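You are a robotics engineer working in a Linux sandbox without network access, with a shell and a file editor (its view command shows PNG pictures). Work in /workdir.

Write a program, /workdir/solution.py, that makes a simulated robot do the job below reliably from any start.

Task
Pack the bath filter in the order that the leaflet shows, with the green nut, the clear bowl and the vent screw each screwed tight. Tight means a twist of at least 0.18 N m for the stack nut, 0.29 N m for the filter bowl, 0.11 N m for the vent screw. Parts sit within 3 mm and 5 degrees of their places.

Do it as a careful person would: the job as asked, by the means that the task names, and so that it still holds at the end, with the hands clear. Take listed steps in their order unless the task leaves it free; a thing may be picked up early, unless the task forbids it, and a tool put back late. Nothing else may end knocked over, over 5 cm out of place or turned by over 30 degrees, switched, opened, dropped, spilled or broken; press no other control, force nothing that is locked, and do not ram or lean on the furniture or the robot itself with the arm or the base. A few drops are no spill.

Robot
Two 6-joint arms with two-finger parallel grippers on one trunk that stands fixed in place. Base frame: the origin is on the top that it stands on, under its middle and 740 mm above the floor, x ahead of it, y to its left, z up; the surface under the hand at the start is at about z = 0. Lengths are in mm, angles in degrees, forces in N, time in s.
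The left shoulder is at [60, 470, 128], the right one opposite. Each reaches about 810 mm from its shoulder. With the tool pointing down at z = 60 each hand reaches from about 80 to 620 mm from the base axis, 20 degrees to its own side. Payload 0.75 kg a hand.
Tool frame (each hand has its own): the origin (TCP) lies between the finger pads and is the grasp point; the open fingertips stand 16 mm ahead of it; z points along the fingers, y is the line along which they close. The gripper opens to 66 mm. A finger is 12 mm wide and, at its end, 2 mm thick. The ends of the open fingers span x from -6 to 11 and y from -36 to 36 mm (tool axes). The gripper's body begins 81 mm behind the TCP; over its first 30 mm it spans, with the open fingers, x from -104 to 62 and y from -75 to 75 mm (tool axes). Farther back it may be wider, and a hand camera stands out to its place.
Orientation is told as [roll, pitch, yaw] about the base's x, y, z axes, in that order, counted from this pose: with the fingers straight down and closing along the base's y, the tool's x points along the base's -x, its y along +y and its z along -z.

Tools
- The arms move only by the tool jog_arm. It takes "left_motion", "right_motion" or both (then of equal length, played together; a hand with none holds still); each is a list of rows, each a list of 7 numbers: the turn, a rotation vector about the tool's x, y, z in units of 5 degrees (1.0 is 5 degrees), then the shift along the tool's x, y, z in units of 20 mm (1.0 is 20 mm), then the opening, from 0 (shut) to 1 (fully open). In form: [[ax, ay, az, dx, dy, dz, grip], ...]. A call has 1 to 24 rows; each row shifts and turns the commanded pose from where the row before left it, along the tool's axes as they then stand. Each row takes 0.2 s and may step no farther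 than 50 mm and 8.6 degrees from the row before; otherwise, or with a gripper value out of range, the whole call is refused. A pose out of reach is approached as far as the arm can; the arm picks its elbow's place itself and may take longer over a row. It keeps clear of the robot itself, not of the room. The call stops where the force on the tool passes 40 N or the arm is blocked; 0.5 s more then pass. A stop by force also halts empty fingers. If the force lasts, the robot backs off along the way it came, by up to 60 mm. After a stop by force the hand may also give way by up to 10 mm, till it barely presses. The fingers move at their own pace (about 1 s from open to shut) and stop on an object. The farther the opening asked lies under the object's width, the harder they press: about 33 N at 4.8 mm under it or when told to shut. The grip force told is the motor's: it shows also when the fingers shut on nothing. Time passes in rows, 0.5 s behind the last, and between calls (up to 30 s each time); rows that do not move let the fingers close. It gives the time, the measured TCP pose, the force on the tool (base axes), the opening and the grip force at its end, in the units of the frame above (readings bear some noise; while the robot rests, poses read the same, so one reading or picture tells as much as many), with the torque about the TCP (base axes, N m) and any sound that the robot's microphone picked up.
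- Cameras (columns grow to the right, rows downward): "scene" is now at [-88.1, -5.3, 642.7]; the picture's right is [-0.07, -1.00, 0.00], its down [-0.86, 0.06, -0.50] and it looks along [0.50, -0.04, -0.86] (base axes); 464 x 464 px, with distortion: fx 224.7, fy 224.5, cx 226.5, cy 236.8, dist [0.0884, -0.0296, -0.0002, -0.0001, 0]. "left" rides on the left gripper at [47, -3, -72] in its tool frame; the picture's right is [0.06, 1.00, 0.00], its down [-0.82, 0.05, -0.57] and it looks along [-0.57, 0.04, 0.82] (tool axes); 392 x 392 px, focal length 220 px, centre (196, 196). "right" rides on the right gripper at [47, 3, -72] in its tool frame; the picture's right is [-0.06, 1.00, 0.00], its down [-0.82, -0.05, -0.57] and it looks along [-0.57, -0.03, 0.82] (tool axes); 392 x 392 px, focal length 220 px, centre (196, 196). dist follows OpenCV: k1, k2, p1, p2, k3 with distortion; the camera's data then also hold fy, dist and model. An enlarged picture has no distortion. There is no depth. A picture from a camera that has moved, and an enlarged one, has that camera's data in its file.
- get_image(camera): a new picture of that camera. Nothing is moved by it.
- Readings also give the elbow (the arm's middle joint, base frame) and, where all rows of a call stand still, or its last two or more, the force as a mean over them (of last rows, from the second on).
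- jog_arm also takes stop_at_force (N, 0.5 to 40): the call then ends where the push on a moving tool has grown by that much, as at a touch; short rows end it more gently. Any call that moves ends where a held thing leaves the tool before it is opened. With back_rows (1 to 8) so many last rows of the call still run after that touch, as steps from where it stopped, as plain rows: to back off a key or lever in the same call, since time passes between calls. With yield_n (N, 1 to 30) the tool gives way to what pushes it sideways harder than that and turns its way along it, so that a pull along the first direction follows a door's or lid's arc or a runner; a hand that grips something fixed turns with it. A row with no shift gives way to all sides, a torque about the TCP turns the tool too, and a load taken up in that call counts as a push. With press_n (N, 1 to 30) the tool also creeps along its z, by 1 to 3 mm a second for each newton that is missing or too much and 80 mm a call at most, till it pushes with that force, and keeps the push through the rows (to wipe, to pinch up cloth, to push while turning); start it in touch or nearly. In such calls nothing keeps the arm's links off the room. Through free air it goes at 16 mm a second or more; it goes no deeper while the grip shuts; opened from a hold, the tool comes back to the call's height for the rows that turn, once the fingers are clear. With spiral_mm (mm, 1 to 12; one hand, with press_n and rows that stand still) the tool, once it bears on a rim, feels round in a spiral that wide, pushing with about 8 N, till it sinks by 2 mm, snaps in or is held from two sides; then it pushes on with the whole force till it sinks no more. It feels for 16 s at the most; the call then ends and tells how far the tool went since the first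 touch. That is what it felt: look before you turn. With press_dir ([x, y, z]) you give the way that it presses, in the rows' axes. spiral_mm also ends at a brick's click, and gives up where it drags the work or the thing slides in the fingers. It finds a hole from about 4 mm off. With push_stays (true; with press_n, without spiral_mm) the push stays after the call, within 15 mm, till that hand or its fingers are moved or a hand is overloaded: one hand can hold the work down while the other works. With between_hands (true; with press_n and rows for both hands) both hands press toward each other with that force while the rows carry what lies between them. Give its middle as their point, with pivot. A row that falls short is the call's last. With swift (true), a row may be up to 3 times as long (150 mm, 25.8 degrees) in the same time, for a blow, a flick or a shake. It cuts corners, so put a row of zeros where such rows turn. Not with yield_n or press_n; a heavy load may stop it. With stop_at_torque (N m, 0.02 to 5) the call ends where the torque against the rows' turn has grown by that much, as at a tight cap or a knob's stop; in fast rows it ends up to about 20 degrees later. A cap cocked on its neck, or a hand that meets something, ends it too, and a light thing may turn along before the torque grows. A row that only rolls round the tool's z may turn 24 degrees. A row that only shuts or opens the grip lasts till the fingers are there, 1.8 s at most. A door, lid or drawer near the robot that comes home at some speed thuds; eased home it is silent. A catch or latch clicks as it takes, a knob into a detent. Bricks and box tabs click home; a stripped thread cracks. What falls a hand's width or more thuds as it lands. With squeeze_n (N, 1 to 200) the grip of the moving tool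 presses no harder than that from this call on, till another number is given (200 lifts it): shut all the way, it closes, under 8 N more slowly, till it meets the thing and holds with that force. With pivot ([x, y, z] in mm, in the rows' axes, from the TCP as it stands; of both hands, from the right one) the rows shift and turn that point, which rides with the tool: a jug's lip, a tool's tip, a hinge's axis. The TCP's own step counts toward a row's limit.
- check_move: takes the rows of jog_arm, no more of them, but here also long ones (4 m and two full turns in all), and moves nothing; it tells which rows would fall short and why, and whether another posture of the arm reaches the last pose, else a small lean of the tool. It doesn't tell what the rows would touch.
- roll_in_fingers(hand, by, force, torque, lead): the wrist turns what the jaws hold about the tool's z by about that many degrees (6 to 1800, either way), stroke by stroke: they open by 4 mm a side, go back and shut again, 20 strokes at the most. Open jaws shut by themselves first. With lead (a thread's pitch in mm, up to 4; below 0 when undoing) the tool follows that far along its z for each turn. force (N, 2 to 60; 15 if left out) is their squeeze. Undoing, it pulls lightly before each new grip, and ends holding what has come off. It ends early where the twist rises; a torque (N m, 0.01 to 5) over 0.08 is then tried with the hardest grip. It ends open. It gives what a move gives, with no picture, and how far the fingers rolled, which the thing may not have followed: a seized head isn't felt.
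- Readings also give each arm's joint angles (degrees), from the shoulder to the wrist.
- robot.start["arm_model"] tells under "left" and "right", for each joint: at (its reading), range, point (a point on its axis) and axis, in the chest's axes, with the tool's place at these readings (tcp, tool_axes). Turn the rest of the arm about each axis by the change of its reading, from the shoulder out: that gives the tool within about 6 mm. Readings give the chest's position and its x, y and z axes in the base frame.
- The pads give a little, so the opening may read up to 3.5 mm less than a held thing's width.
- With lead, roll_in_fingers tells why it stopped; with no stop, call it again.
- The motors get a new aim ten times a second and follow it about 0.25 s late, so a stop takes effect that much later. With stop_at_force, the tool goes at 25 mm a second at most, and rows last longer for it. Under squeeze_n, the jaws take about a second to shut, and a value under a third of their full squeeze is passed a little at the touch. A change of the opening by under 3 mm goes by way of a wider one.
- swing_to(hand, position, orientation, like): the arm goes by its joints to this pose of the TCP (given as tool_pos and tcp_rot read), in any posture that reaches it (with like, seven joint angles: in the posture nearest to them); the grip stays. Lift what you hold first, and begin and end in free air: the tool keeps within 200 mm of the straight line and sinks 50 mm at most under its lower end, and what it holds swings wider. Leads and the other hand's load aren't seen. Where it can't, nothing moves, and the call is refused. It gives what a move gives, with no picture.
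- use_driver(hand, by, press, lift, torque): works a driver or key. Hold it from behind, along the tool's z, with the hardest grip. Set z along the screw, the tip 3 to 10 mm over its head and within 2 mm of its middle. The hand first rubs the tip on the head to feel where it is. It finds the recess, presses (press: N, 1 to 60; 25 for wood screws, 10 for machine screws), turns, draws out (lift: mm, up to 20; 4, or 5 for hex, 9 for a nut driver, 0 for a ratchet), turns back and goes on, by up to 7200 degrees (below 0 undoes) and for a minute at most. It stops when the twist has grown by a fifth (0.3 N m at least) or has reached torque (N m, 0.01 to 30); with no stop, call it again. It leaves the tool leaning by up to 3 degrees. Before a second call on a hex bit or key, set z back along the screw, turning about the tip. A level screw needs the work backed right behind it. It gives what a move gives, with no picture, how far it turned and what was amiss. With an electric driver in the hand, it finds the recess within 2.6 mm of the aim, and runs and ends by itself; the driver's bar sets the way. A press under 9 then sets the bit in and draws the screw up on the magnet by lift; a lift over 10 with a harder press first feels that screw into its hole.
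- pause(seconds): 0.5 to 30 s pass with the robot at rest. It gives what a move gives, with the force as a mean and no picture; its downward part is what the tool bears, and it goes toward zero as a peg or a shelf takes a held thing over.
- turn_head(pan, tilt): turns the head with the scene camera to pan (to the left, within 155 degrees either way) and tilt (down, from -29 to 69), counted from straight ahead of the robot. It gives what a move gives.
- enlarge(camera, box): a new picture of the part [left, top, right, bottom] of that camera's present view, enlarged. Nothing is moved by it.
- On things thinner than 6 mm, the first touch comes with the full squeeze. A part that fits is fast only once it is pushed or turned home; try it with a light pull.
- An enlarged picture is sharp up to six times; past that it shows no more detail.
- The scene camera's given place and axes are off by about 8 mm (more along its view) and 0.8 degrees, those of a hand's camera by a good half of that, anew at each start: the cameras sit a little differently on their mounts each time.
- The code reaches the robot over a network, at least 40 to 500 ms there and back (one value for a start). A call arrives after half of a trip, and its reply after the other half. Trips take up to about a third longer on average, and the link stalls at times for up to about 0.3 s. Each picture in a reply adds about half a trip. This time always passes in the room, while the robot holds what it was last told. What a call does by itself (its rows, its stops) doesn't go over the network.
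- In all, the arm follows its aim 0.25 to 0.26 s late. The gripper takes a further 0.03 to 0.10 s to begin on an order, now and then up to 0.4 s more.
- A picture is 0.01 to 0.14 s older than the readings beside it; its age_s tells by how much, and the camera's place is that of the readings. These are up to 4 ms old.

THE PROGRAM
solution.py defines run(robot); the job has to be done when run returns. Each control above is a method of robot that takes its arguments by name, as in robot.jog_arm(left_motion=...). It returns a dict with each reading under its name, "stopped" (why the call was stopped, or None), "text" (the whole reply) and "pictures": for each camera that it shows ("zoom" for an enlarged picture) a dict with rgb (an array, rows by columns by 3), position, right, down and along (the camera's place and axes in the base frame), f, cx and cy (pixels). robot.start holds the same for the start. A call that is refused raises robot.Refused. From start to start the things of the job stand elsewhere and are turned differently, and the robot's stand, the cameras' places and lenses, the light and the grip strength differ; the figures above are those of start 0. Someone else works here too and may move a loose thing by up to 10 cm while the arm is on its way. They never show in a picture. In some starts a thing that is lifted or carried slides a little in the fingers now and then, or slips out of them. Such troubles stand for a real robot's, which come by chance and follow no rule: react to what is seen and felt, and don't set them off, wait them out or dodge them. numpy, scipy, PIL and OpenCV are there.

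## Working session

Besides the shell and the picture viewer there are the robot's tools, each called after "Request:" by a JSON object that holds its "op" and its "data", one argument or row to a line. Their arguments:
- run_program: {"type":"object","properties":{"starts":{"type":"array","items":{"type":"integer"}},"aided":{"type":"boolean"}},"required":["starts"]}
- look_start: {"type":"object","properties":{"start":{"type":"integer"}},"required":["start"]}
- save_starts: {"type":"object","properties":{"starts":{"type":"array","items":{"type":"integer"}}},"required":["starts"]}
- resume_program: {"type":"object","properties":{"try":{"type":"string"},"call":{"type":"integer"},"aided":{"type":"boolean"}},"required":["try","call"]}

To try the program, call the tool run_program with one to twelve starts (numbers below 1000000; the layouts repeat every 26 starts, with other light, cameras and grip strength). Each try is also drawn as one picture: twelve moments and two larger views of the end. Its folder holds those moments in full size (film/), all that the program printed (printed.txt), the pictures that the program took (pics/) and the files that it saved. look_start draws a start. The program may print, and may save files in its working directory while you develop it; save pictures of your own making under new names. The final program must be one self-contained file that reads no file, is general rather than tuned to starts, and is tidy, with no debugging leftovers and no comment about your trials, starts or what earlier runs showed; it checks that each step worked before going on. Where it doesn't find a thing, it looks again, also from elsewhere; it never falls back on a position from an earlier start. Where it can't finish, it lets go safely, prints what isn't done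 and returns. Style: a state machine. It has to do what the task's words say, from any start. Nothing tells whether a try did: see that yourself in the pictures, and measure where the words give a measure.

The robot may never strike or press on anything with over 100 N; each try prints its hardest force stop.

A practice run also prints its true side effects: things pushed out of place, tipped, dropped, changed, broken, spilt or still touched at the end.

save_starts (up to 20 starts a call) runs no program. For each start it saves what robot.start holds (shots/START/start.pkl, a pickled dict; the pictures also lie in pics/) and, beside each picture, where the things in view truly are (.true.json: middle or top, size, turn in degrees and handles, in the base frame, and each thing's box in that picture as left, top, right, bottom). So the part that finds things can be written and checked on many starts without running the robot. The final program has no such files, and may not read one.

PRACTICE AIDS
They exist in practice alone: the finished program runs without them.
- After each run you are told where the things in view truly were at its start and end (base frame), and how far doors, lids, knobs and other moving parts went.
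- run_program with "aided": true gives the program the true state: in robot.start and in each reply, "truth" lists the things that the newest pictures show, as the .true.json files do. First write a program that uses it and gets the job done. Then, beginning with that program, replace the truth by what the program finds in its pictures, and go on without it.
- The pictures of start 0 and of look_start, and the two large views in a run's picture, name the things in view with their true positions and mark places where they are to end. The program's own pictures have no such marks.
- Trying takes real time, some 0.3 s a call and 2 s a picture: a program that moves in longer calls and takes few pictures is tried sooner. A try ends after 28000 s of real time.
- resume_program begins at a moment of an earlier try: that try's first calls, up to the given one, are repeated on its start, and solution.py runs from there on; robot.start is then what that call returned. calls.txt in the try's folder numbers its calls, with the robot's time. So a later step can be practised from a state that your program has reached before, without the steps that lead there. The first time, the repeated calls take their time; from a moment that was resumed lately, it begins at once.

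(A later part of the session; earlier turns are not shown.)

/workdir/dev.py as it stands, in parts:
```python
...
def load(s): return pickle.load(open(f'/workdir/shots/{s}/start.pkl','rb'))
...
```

Request:
{"op": "run_program", "data": {
  "starts": [0,1,2,3,4,5,7,8,9,10,11,12],
  "aided": true
}}

```text
start 0: the program ran to its end; ended at 104 s after 70 calls; force stops 0; side effects: none; picture: runs/013_start0/film.png
truly, at the start (base frame, mm): seal ring middle [475.0, 100.0, 14.0], turned -90.0 degrees; grid disc middle [361.0, 166.0, 4.0], turned -105.0 degrees; felt pad middle [330.0, -359.0, 4.0], turned 174.0 degrees; grid disc middle [315.0, 66.0, 4.0], turned -96.0 degrees; carbon pad middle [195.0, -247.0, 4.0], turned 160.0 degrees; grid disc middle [187.0, -43.0, 4.0], turned -109.0 degrees; felt pad middle [408.0, 93.0, 4.0], turned -14.0 degrees; grid disc middle [438.0, 181.0, 4.0], turned -64.0 degrees; carbon pad middle [419.0, -140.0, 4.0], turned -101.0 degrees; grid disc middle [239.0, 189.0, 4.0], turned 37.0 degrees; felt pad middle [210.0, -327.0, 4.0], turned 160.0 degrees; press disc middle [316.0, -238.0, 4.0], turned -115.0 degrees; stack nut middle [461.0, -17.0, 7.0], turned -99.0 degrees; filter bowl middle [455.0, -234.0, 65.0], turned -99.0 degrees; vent screw middle [254.0, 69.0, 11.0], turned -8.0 degrees; trial strip middle [333.0, 295.0, 14.0], turned -89.0 degrees
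truly, at the end (base frame, mm): seal ring middle [475.0, 100.0, 14.0], turned -90.0 degrees; grid disc middle [361.0, 166.0, 4.0], turned -105.0 degrees; felt pad middle [330.0, -359.0, 4.0], turned 174.0 degrees; grid disc middle [315.0, 66.0, 4.0], turned -96.0 degrees; carbon pad middle [195.0, -247.0, 4.0], turned 160.0 degrees; grid disc middle [187.0, -43.0, 4.0], turned -109.0 degrees; felt pad middle [408.0, 93.0, 4.0], turned -14.0 degrees; grid disc middle [438.0, 181.0, 4.0], turned -64.0 degrees; carbon pad middle [419.0, -140.0, 4.0], turned -101.0 degrees; grid disc middle [239.0, 189.0, 4.0], turned 37.0 degrees; felt pad middle [210.0, -327.0, 4.0], turned 160.0 degrees; press disc middle [316.0, -238.0, 4.0], turned -115.0 degrees; stack nut middle [461.0, -17.0, 7.0], turned -99.0 degrees; filter bowl middle [455.0, -234.0, 65.0], turned -99.0 degrees; vent screw middle [254.0, 69.0, 11.0], turned -8.0 degrees; trial rack middle [355.0, 530.0, 70.0], turned -90.0 degrees

start 1: the program ran to its end; ended at 88 s after 60 calls; force stops 0; side effects: none; picture: runs/013_start1/film.png
truly, at the start (base frame, mm): seal ring middle [425.0, 0.0, 14.0], turned -90.0 degrees; grid disc middle [494.0, 132.0, 4.0], turned 112.0 degrees; felt pad middle [132.0, -92.0, 4.0], turned 54.0 degrees; grid disc middle [285.0, 20.0, 4.0], turned 83.0 degrees; carbon pad middle [267.0, -48.0, 4.0], turned 95.0 degrees; grid disc middle [364.0, 89.0, 4.0], turned 127.0 degrees; felt pad middle [44.0, -340.0, 4.0], turned 151.0 degrees; grid disc middle [197.0, 88.0, 4.0], turned -84.0 degrees; carbon pad middle [426.0, -99.0, 4.0], turned 149.0 degrees; grid disc middle [389.0, -270.0, 4.0], turned 36.0 degrees; felt pad middle [211.0, -401.0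, 4.0], turned 52.0 degrees; press disc middle [277.0, -294.0, 4.0], turned 27.0 degrees; stack nut middle [229.0, -127.0, 7.0], turned -9.0 degrees; filter bowl middle [310.0, -415.0, 65.0], turned 109.0 degrees; vent screw middle [391.0, -346.0, 11.0], turned 66.0 degrees; trial rack middle [305.0, 430.0, 70.0], turned -90.0 degrees
truly, at the end (base frame, mm): seal ring middle [425.0, 0.0, 14.0], turned -90.0 degrees; grid disc middle [494.0, 132.0, 4.0], turned 112.0 degrees; felt pad middle [132.0, -92.0, 4.0], turned 54.0 degrees; grid disc middle [285.0, 20.0, 4.0], turned 83.0 degrees; carbon pad middle [267.0, -48.0, 4.0], turned 95.0 degrees; grid disc middle [364.0, 89.0, 4.0], turned 127.0 degrees; felt pad middle [44.0, -340.0, 4.0], turned 151.0 degrees; grid disc middle [197.0, 88.0, 4.0], turned -84.0 degrees; carbon pad middle [426.0, -99.0, 4.0], turned 149.0 degrees; grid disc middle [389.0, -270.0, 4.0], turned 36.0 degrees; felt pad middle [211.0, -401.0, 4.0], turned 52.0 degrees; press disc middle [277.0, -294.0, 4.0], turned 27.0 degrees; stack nut middle [229.0, -127.0, 7.0], turned -9.0 degrees; filter bowl middle [310.0, -415.0, 65.0], turned 109.0 degrees; vent screw middle [391.0, -346.0, 11.0], turned 66.0 degrees; trial rack middle [305.0, 430.0, 70.0], turned -90.0 degrees

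start 2: the program ran to its end; ended at 122 s after 70 calls; force stops 0; side effects: none; picture: runs/013_start2/film.png
truly, at the start (base frame, mm): seal ring middle [475.0, 100.0, 14.0], turned -90.0 degrees; grid disc middle [104.0, -10.0, 4.0], turned -82.0 degrees; felt pad middle [364.0, -173.0, 4.0], turned -150.0 degrees; grid disc middle [179.0, 132.0, 4.0], turned 97.0 degrees; carbon pad middle [291.0, -222.0, 4.0], turned 111.0 degrees; grid disc middle [256.0, -14.0, 4.0], turned -32.0 degrees; felt pad middle [170.0, -123.0, 4.0], turned -105.0 degrees; grid disc middle [524.0, 198.0, 4.0], turned 54.0 degrees; carbon pad middle [66.0, -199.0, 4.0], turned -32.0 degrees; grid disc middle [419.0, 200.0, 4.0], turned 99.0 degrees; felt pad middle [445.0, -210.0, 4.0], turned 31.0 degrees; press disc middle [438.0, -298.0, 4.0], turned -11.0 degrees; stack nut middle [339.0, 87.0, 7.0], turned -169.0 degrees; filter bowl middle [185.0, -241.0, 65.0], turned 58.0 degrees; vent screw middle [248.0, 117.0, 11.0], turned 55.0 degrees; trial strip middle [299.0, 292.0, 14.0], turned -93.0 degrees
truly, at the end (base frame, mm): seal ring middle [475.0, 100.0, 14.0], turned -90.0 degrees; grid disc middle [104.0, -10.0, 4.0], turned -82.0 degrees; felt pad middle [364.0, -173.0, 4.0], turned -150.0 degrees; grid disc middle [179.0, 132.0, 4.0], turned 97.0 degrees; carbon pad middle [291.0, -222.0, 4.0], turned 111.0 degrees; grid disc middle [256.0, -14.0, 4.0], turned -32.0 degrees; felt pad middle [170.0, -123.0, 4.0], turned -105.0 degrees; grid disc middle [524.0, 198.0, 4.0], turned 54.0 degrees; carbon pad middle [66.0, -199.0, 4.0], turned -32.0 degrees; grid disc middle [419.0, 200.0, 4.0], turned 99.0 degrees; felt pad middle [445.0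, -210.0, 4.0], turned 31.0 degrees; press disc middle [438.0, -298.0, 4.0], turned -11.0 degrees; stack nut middle [339.0, 87.0, 7.0], turned -169.0 degrees; filter bowl middle [185.0, -241.0, 65.0], turned 58.0 degrees; vent screw middle [248.0, 117.0, 11.0], turned 55.0 degrees; trial rack middle [355.0, 530.0, 70.0], turned -90.0 degrees

start 3: the program ran to its end; ended at 116 s after 71 calls; force stops 0; side effects: none; picture: runs/013_start3/film.png
truly, at the start (base frame, mm): seal ring middle [425.0, 150.0, 14.0], turned -90.0 degrees; grid disc middle [309.0, 132.0, 4.0], turned -33.0 degrees; felt pad middle [366.0, -343.0, 4.0], turned -133.0 degrees; grid disc middle [175.0, 55.0, 4.0], turned -161.0 degrees; carbon pad middle [350.0, -226.0, 4.0], turned 9.0 degrees; grid disc middle [273.0, 225.0, 4.0], turned -17.0 degrees; felt pad middle [231.0, -121.0, 4.0], turned -81.0 degrees; grid disc middle [352.0, -107.0, 4.0], turned 28.0 degrees; carbon pad middle [387.0, 48.0, 4.0], turned -54.0 degrees; grid disc middle [399.0, 255.0, 4.0], turned 171.0 degrees; felt pad middle [65.0, -207.0, 4.0], turned 105.0 degrees; press disc middle [155.0, -99.0, 4.0], turned 123.0 degrees; stack nut middle [424.0, -39.0, 7.0], turned -90.0 degrees; filter bowl middle [246.0, -200.0, 65.0], turned -96.0 degrees; vent screw middle [94.0, 94.0, 11.0], turned -25.0 degrees; trial strip middle [283.0, 345.0, 14.0], turned -89.0 degrees
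truly, at the end (base frame, mm): seal ring middle [425.0, 150.0, 14.0], turned -90.0 degrees; grid disc middle [309.0, 132.0, 4.0], turned -33.0 degrees; felt pad middle [366.0, -343.0, 4.0], turned -133.0 degrees; grid disc middle [175.0, 55.0, 4.0], turned -161.0 degrees; carbon pad middle [350.0, -226.0, 4.0], turned 9.0 degrees; grid disc middle [273.0, 225.0, 4.0], turned -17.0 degrees; felt pad middle [231.0, -121.0, 4.0], turned -81.0 degrees; grid disc middle [352.0, -107.0, 4.0], turned 28.0 degrees; carbon pad middle [387.0, 48.0, 4.0], turned -54.0 degrees; grid disc middle [399.0, 255.0, 4.0], turned 171.0 degrees; felt pad middle [65.0, -207.0, 4.0], turned 105.0 degrees; press disc middle [155.0, -99.0, 4.0], turned 123.0 degrees; stack nut middle [424.0, -39.0, 7.0], turned -90.0 degrees; filter bowl middle [246.0, -200.0, 65.0], turned -96.0 degrees; vent screw middle [94.0, 94.0, 11.0], turned -25.0 degrees; trial rack middle [305.0, 580.0, 70.0], turned -90.0 degrees

start 4: the program ran to its end; ended at 108 s after 71 calls; force stops 0; side effects: none; picture: runs/013_start4/film.png
truly, at the start (base frame, mm): seal ring middle [425.0, 150.0, 14.0], turned -90.0 degrees; grid disc middle [191.0, 218.0, 4.0], turned 0.0 degrees; felt pad middle [444.0, -256.0, 4.0], turned 136.0 degrees; grid disc middle [260.0, 88.0, 4.0], turned -2.0 degrees; carbon pad middle [383.0, -176.0, 4.0], turned 106.0 degrees; grid disc middle [436.0, 4.0, 4.0], turned -77.0 degrees; felt pad middle [327.0, -346.0, 4.0], turned -2.0 degrees; grid disc middle [176.0, 143.0, 4.0], turned -16.0 degrees; carbon pad middle [73.0, -197.0, 4.0], turned 95.0 degrees; grid disc middle [380.0, 226.0, 4.0], turned -137.0 degrees; felt pad middle [171.0, -154.0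, 4.0], turned -130.0 degrees; press disc middle [427.0, -72.0, 4.0], turned 93.0 degrees; stack nut middle [237.0, -126.0, 7.0], turned 103.0 degrees; filter bowl middle [279.0, -199.0, 65.0], turned 90.0 degrees; vent screw middle [332.0, 150.0, 11.0], turned 14.0 degrees; trial strip middle [249.0, 342.0, 14.0], turned -93.0 degrees
truly, at the end (base frame, mm): seal ring middle [425.0, 150.0, 14.0], turned -90.0 degrees; grid disc middle [191.0, 218.0, 4.0], turned 0.0 degrees; felt pad middle [444.0, -256.0, 4.0], turned 136.0 degrees; grid disc middle [260.0, 88.0, 4.0], turned -2.0 degrees; carbon pad middle [383.0, -176.0, 4.0], turned 106.0 degrees; grid disc middle [436.0, 4.0, 4.0], turned -77.0 degrees; felt pad middle [327.0, -346.0, 4.0], turned -2.0 degrees; grid disc middle [176.0, 143.0, 4.0], turned -16.0 degrees; carbon pad middle [73.0, -197.0, 4.0], turned 95.0 degrees; grid disc middle [380.0, 226.0, 4.0], turned -137.0 degrees; felt pad middle [171.0, -154.0, 4.0], turned -130.0 degrees; press disc middle [427.0, -72.0, 4.0], turned 93.0 degrees; stack nut middle [237.0, -126.0, 7.0], turned 103.0 degrees; filter bowl middle [279.0, -199.0, 65.0], turned 90.0 degrees; vent screw middle [332.0, 150.0, 11.0], turned 14.0 degrees; trial rack middle [305.0, 580.0, 70.0], turned -90.0 degrees

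start 5: the program ran to its end; ended at 111 s after 70 calls; force stops 0; side effects: none; picture: runs/013_start5/film.png
truly, at the start (base frame, mm): seal ring middle [475.0, 100.0, 14.0], turned -90.0 degrees; grid disc middle [435.0, 205.0, 4.0], turned 85.0 degrees; felt pad middle [490.0, -81.0, 4.0], turned -17.0 degrees; grid disc middle [278.0, 120.0, 4.0], turned -161.0 degrees; carbon pad middle [103.0, -144.0, 4.0], turned 110.0 degrees; grid disc middle [140.0, 179.0, 4.0], turned -75.0 degrees; felt pad middle [332.0, -257.0, 4.0], turned -113.0 degrees; grid disc middle [267.0, 28.0, 4.0], turned -24.0 degrees; carbon pad middle [399.0, -138.0, 4.0], turned 28.0 degrees; grid disc middle [488.0, 15.0, 4.0], turned 159.0 degrees; felt pad middle [176.0, -25.0, 4.0], turned -167.0 degrees; press disc middle [251.0, -214.0, 4.0], turned 81.0 degrees; stack nut middle [178.0, -130.0, 7.0], turned -68.0 degrees; filter bowl middle [474.0, -224.0, 65.0], turned -76.0 degrees; vent screw middle [319.0, -179.0, 11.0], turned 59.0 degrees; trial strip middle [265.0, 292.0, 14.0], turned -93.0 degrees
truly, at the end (base frame, mm): seal ring middle [475.0, 100.0, 14.0], turned -90.0 degrees; grid disc middle [435.0, 205.0, 4.0], turned 85.0 degrees; felt pad middle [490.0, -81.0, 4.0], turned -17.0 degrees; grid disc middle [278.0, 120.0, 4.0], turned -161.0 degrees; carbon pad middle [103.0, -144.0, 4.0], turned 110.0 degrees; grid disc middle [140.0, 179.0, 4.0], turned -75.0 degrees; felt pad middle [332.0, -257.0, 4.0], turned -113.0 degrees; grid disc middle [267.0, 28.0, 4.0], turned -24.0 degrees; carbon pad middle [399.0, -138.0, 4.0], turned 28.0 degrees; grid disc middle [488.0, 15.0, 4.0], turned 159.0 degrees; felt pad middle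 [176.0, -25.0, 4.0], turned -167.0 degrees; press disc middle [251.0, -214.0, 4.0], turned 81.0 degrees; stack nut middle [178.0, -130.0, 7.0], turned -68.0 degrees; filter bowl middle [474.0, -224.0, 65.0], turned -76.0 degrees; vent screw middle [319.0, -179.0, 11.0], turned 59.0 degrees; trial rack middle [355.0, 530.0, 70.0], turned -90.0 degrees

start 7: the program ran to its end; ended at 122 s after 70 calls; force stops 0; side effects: none; picture: runs/013_start7/film.png
truly, at the start (base frame, mm): seal ring middle [475.0, 100.0, 14.0], turned -90.0 degrees; grid disc middle [147.0, -84.0, 4.0], turned 179.0 degrees; felt pad middle [183.0, -165.0, 4.0], turned -138.0 degrees; grid disc middle [405.0, 181.0, 4.0], turned 77.0 degrees; carbon pad middle [320.0, -238.0, 4.0], turned -72.0 degrees; grid disc middle [464.0, -129.0, 4.0], turned -163.0 degrees; felt pad middle [187.0, 22.0, 4.0], turned -179.0 degrees; grid disc middle [396.0, -168.0, 4.0], turned -81.0 degrees; carbon pad middle [248.0, -241.0, 4.0], turned 116.0 degrees; grid disc middle [367.0, 77.0, 4.0], turned 174.0 degrees; felt pad middle [290.0, -320.0, 4.0], turned 79.0 degrees; press disc middle [492.0, -359.0, 4.0], turned 85.0 degrees; stack nut middle [201.0, 180.0, 7.0], turned -11.0 degrees; filter bowl middle [460.0, -259.0, 65.0], turned 13.0 degrees; vent screw middle [283.0, -117.0, 11.0], turned -10.0 degrees; trial strip middle [333.0, 295.0, 14.0], turned -89.0 degrees
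truly, at the end (base frame, mm): seal ring middle [475.0, 100.0, 14.0], turned -90.0 degrees; grid disc middle [147.0, -84.0, 4.0], turned 179.0 degrees; felt pad middle [183.0, -165.0, 4.0], turned -138.0 degrees; grid disc middle [405.0, 181.0, 4.0], turned 77.0 degrees; carbon pad middle [320.0, -238.0, 4.0], turned -72.0 degrees; grid disc middle [464.0, -129.0, 4.0], turned -163.0 degrees; felt pad middle [187.0, 22.0, 4.0], turned -179.0 degrees; grid disc middle [396.0, -168.0, 4.0], turned -81.0 degrees; carbon pad middle [248.0, -241.0, 4.0], turned 116.0 degrees; grid disc middle [367.0, 77.0, 4.0], turned 174.0 degrees; felt pad middle [290.0, -320.0, 4.0], turned 79.0 degrees; press disc middle [492.0, -359.0, 4.0], turned 85.0 degrees; stack nut middle [201.0, 180.0, 7.0], turned -11.0 degrees; filter bowl middle [460.0, -259.0, 65.0], turned 13.0 degrees; vent screw middle [283.0, -117.0, 11.0], turned -10.0 degrees; trial rack middle [355.0, 530.0, 70.0], turned -90.0 degrees

start 8: the program ran to its end; ended at 133 s after 69 calls; force stops 0; side effects: none; picture: runs/013_start8/film.png
truly, at the start (base frame, mm): seal ring middle [475.0, 150.0, 14.0], turned -90.0 degrees; grid disc middle [160.0, 76.0, 4.0], turned 139.0 degrees; felt pad middle [456.0, -210.0, 4.0], turned 57.0 degrees; grid disc middle [275.0, 75.0, 4.0], turned -5.0 degrees; carbon pad middle [190.0, -277.0, 4.0], turned 83.0 degrees; grid disc middle [479.0, 20.0, 4.0], turned -12.0 degrees; felt pad middle [384.0, -104.0, 4.0], turned 6.0 degrees; grid disc middle [359.0, 126.0, 4.0], turned -6.0 degrees; carbon pad middle [480.0, -110.0, 4.0], turned 40.0 degrees; grid disc middle [350.0, -180.0, 4.0], turned 134.0 degrees; felt pad middle [154.0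, -126.0, 4.0], turned -26.0 degrees; press disc middle [489.0, -331.0, 4.0], turned 125.0 degrees; stack nut middle [361.0, 208.0, 7.0], turned -73.0 degrees; filter bowl middle [291.0, -35.0, 65.0], turned 171.0 degrees; vent screw middle [311.0, -107.0, 11.0], turned -27.0 degrees; trial strip middle [299.0, 342.0, 14.0], turned -93.0 degrees
truly, at the end (base frame, mm): seal ring middle [475.0, 150.0, 14.0], turned -90.0 degrees; grid disc middle [160.0, 76.0, 4.0], turned 139.0 degrees; felt pad middle [456.0, -210.0, 4.0], turned 57.0 degrees; grid disc middle [275.0, 75.0, 4.0], turned -5.0 degrees; carbon pad middle [190.0, -277.0, 4.0], turned 83.0 degrees; grid disc middle [479.0, 20.0, 4.0], turned -12.0 degrees; felt pad middle [384.0, -104.0, 4.0], turned 6.0 degrees; grid disc middle [359.0, 126.0, 4.0], turned -6.0 degrees; carbon pad middle [480.0, -110.0, 4.0], turned 40.0 degrees; grid disc middle [350.0, -180.0, 4.0], turned 134.0 degrees; felt pad middle [154.0, -126.0, 4.0], turned -26.0 degrees; press disc middle [489.0, -331.0, 4.0], turned 125.0 degrees; stack nut middle [361.0, 208.0, 7.0], turned -73.0 degrees; filter bowl middle [291.0, -35.0, 65.0], turned 171.0 degrees; vent screw middle [311.0, -107.0, 11.0], turned -27.0 degrees; rectifier middle [285.0, -635.0, 59.0], turned -90.0 degrees

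start 9: the program ran to its end; ended at 117 s after 70 calls; force stops 0; side effects: none; picture: runs/013_start9/film.png
truly, at the start (base frame, mm): seal ring middle [475.0, 100.0, 14.0], turned -90.0 degrees; grid disc middle [231.0, 147.0, 4.0], turned 56.0 degrees; felt pad middle [238.0, -236.0, 4.0], turned 90.0 degrees; grid disc middle [248.0, -12.0, 4.0], turned 163.0 degrees; carbon pad middle [304.0, -228.0, 4.0], turned -17.0 degrees; grid disc middle [319.0, -134.0, 4.0], turned -2.0 degrees; felt pad middle [413.0, -174.0, 4.0], turned -170.0 degrees; grid disc middle [131.0, 101.0, 4.0], turned -117.0 degrees; carbon pad middle [420.0, -276.0, 4.0], turned 90.0 degrees; grid disc middle [432.0, 228.0, 4.0], turned 126.0 degrees; felt pad middle [137.0, -159.0, 4.0], turned 98.0 degrees; press disc middle [459.0, -95.0, 4.0], turned -27.0 degrees; stack nut middle [374.0, 93.0, 7.0], turned 158.0 degrees; filter bowl middle [435.0, -367.0, 65.0], turned -24.0 degrees; vent screw middle [282.0, 69.0, 11.0], turned 0.0 degrees; trial strip middle [299.0, 292.0, 14.0], turned -93.0 degrees
truly, at the end (base frame, mm): seal ring middle [475.0, 100.0, 14.0], turned -90.0 degrees; grid disc middle [231.0, 147.0, 4.0], turned 56.0 degrees; felt pad middle [238.0, -236.0, 4.0], turned 90.0 degrees; grid disc middle [248.0, -12.0, 4.0], turned 163.0 degrees; carbon pad middle [304.0, -228.0, 4.0], turned -17.0 degrees; grid disc middle [319.0, -134.0, 4.0], turned -2.0 degrees; felt pad middle [413.0, -174.0, 4.0], turned -170.0 degrees; grid disc middle [131.0, 101.0, 4.0], turned -117.0 degrees; carbon pad middle [420.0, -276.0, 4.0], turned 90.0 degrees; grid disc middle [432.0, 228.0, 4.0], turned 126.0 degrees; felt pad middle [137.0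, -159.0, 4.0], turned 98.0 degrees; press disc middle [459.0, -95.0, 4.0], turned -27.0 degrees; stack nut middle [374.0, 93.0, 7.0], turned 158.0 degrees; filter bowl middle [435.0, -367.0, 65.0], turned -24.0 degrees; vent screw middle [282.0, 69.0, 11.0], turned 0.0 degrees; trial rack middle [355.0, 530.0, 70.0], turned -90.0 degrees

start 10: the program ran to its end; ended at 133 s after 70 calls; force stops 0; side effects: none; picture: runs/013_start10/film.png
truly, at the start (base frame, mm): seal ring middle [475.0, 100.0, 14.0], turned -90.0 degrees; grid disc middle [383.0, 91.0, 4.0], turned 140.0 degrees; felt pad middle [279.0, -149.0, 4.0], turned 10.0 degrees; grid disc middle [381.0, 171.0, 4.0], turned 61.0 degrees; carbon pad middle [398.0, -340.0, 4.0], turned -97.0 degrees; grid disc middle [287.0, 156.0, 4.0], turned 68.0 degrees; felt pad middle [161.0, -218.0, 4.0], turned 129.0 degrees; grid disc middle [287.0, 22.0, 4.0], turned 69.0 degrees; carbon pad middle [386.0, -207.0, 4.0], turned -58.0 degrees; grid disc middle [162.0, 131.0, 4.0], turned 167.0 degrees; felt pad middle [176.0, -100.0, 4.0], turned -63.0 degrees; press disc middle [239.0, -217.0, 4.0], turned -80.0 degrees; stack nut middle [467.0, -3.0, 7.0], turned 153.0 degrees; filter bowl middle [474.0, -203.0, 65.0], turned -84.0 degrees; vent screw middle [310.0, 88.0, 11.0], turned -148.0 degrees; trial strip middle [299.0, 292.0, 14.0], turned -93.0 degrees
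truly, at the end (base frame, mm): seal ring middle [475.0, 100.0, 14.0], turned -90.0 degrees; grid disc middle [383.0, 91.0, 4.0], turned 140.0 degrees; felt pad middle [279.0, -149.0, 4.0], turned 10.0 degrees; grid disc middle [381.0, 171.0, 4.0], turned 61.0 degrees; carbon pad middle [398.0, -340.0, 4.0], turned -97.0 degrees; grid disc middle [287.0, 156.0, 4.0], turned 68.0 degrees; felt pad middle [161.0, -218.0, 4.0], turned 129.0 degrees; grid disc middle [287.0, 22.0, 4.0], turned 69.0 degrees; carbon pad middle [386.0, -207.0, 4.0], turned -58.0 degrees; grid disc middle [162.0, 131.0, 4.0], turned 167.0 degrees; felt pad middle [176.0, -100.0, 4.0], turned -63.0 degrees; press disc middle [239.0, -217.0, 4.0], turned -80.0 degrees; stack nut middle [467.0, -3.0, 7.0], turned 153.0 degrees; filter bowl middle [474.0, -203.0, 65.0], turned -84.0 degrees; vent screw middle [310.0, 88.0, 11.0], turned -148.0 degrees; trial rack middle [355.0, 530.0, 70.0], turned -90.0 degrees

start 11: the program ran to its end; ended at 123 s after 70 calls; force stops 0; side effects: none; picture: runs/013_start11/film.png
truly, at the start (base frame, mm): seal ring middle [475.0, 100.0, 14.0], turned -90.0 degrees; grid disc middle [466.0, -83.0, 4.0], turned 109.0 degrees; felt pad middle [260.0, -32.0, 4.0], turned 89.0 degrees; grid disc middle [363.0, 126.0, 4.0], turned -68.0 degrees; carbon pad middle [305.0, -279.0, 4.0], turned -153.0 degrees; grid disc middle [501.0, 210.0, 4.0], turned -46.0 degrees; felt pad middle [171.0, 7.0, 4.0], turned 144.0 degrees; grid disc middle [229.0, 94.0, 4.0], turned 94.0 degrees; carbon pad middle [166.0, -186.0, 4.0], turned 50.0 degrees; grid disc middle [384.0, 43.0, 4.0], turned -1.0 degrees; felt pad middle [357.0,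 -179.0, 4.0], turned 46.0 degrees; press disc middle [91.0, -220.0, 4.0], turned 21.0 degrees; stack nut middle [467.0, -184.0, 7.0], turned -158.0 degrees; filter bowl middle [429.0, -312.0, 65.0], turned 100.0 degrees; vent screw middle [258.0, -362.0, 11.0], turned -106.0 degrees; trial strip middle [299.0, 292.0, 14.0], turned -93.0 degrees
truly, at the end (base frame, mm): seal ring middle [475.0, 100.0, 14.0], turned -90.0 degrees; grid disc middle [466.0, -83.0, 4.0], turned 109.0 degrees; felt pad middle [260.0, -32.0, 4.0], turned 89.0 degrees; grid disc middle [363.0, 126.0, 4.0], turned -68.0 degrees; carbon pad middle [305.0, -279.0, 4.0], turned -153.0 degrees; grid disc middle [501.0, 210.0, 4.0], turned -46.0 degrees; felt pad middle [171.0, 7.0, 4.0], turned 144.0 degrees; grid disc middle [229.0, 94.0, 4.0], turned 94.0 degrees; carbon pad middle [166.0, -186.0, 4.0], turned 50.0 degrees; grid disc middle [384.0, 43.0, 4.0], turned -1.0 degrees; felt pad middle [357.0, -179.0, 4.0], turned 46.0 degrees; press disc middle [91.0, -220.0, 4.0], turned 21.0 degrees; stack nut middle [467.0, -184.0, 7.0], turned -158.0 degrees; filter bowl middle [429.0, -312.0, 65.0], turned 100.0 degrees; vent screw middle [258.0, -362.0, 11.0], turned -106.0 degrees; trial rack middle [355.0, 530.0, 70.0], turned -90.0 degrees

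start 12: the program ran to its end; ended at 130 s after 71 calls; force stops 0; side effects: none; picture: runs/013_start12/film.png
truly, at the start (base frame, mm): seal ring middle [425.0, 150.0, 14.0], turned -90.0 degrees; grid disc middle [124.0, 134.0, 4.0], turned 100.0 degrees; felt pad middle [119.0, -73.0, 4.0], turned -147.0 degrees; grid disc middle [325.0, 182.0, 4.0], turned 78.0 degrees; carbon pad middle [283.0, -327.0, 4.0], turned 139.0 degrees; grid disc middle [223.0, 211.0, 4.0], turned 141.0 degrees; felt pad middle [157.0, -241.0, 4.0], turned -164.0 degrees; grid disc middle [231.0, 142.0, 4.0], turned -94.0 degrees; carbon pad middle [202.0, 59.0, 4.0], turned 49.0 degrees; grid disc middle [423.0, 21.0, 4.0], turned 140.0 degrees; felt pad middle [303.0, -120.0, 4.0], turned -48.0 degrees; press disc middle [376.0, -89.0, 4.0], turned -83.0 degrees; stack nut middle [336.0, 118.0, 7.0], turned -60.0 degrees; filter bowl middle [396.0, -177.0, 65.0], turned 103.0 degrees; vent screw middle [113.0, -136.0, 11.0], turned 140.0 degrees; trial strip middle [317.0, 347.0, 14.0], turned -95.0 degrees
truly, at the end (base frame, mm): seal ring middle [425.0, 150.0, 14.0], turned -90.0 degrees; grid disc middle [124.0, 134.0, 4.0], turned 100.0 degrees; felt pad middle [119.0, -73.0, 4.0], turned -147.0 degrees; grid disc middle [325.0, 182.0, 4.0], turned 78.0 degrees; carbon pad middle [283.0, -327.0, 4.0], turned 139.0 degrees; grid disc middle [223.0, 211.0, 4.0], turned 141.0 degrees; felt pad middle [157.0, -241.0, 4.0], turned -164.0 degrees; grid disc middle [231.0, 142.0, 4.0], turned -94.0 degrees; carbon pad middle [202.0, 59.0, 4.0], turned 49.0 degrees; grid disc middle [423.0, 21.0, 4.0], turned 140.0 degrees; felt pad middle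 [303.0, -120.0, 4.0], turned -48.0 degrees; press disc middle [376.0, -89.0, 4.0], turned -83.0 degrees; stack nut middle [336.0, 118.0, 7.0], turned -60.0 degrees; filter bowl middle [396.0, -177.0, 65.0], turned 103.0 degrees; vent screw middle [113.0, -136.0, 11.0], turned 140.0 degrees; trial rack middle [305.0, 580.0, 70.0], turned -90.0 degrees
```

```bash
cd /workdir; python3 - <<'E'
import pickle,numpy as np,glob
from PIL import Image
S=[0,1,2,3,4,5,7,8,9,10,11,12]
L={s:pickle.load(open(f'runs/013_start{s}/log.pkl','rb')) for s in S}
ims=[L[s]['leaflet']['rgb'][30:400] for s in S]
Image.fromarray(np.vstack([np.hstack(ims[i:i+4]) for i in range(0,12,4)])).save('v/a.png')
ims=[]
for s in (0,3):
    for k in (0,2,5): ims+=[L[s]['near'][k][1]['rgb'],L[s]['near'][k][2]['rgb']]
Image.fromarray(np.vstack([np.hstack(ims[i:i+4]) for i in range(0,12,4)])).save('v/b.png')
E
```

```text
(no output)
```

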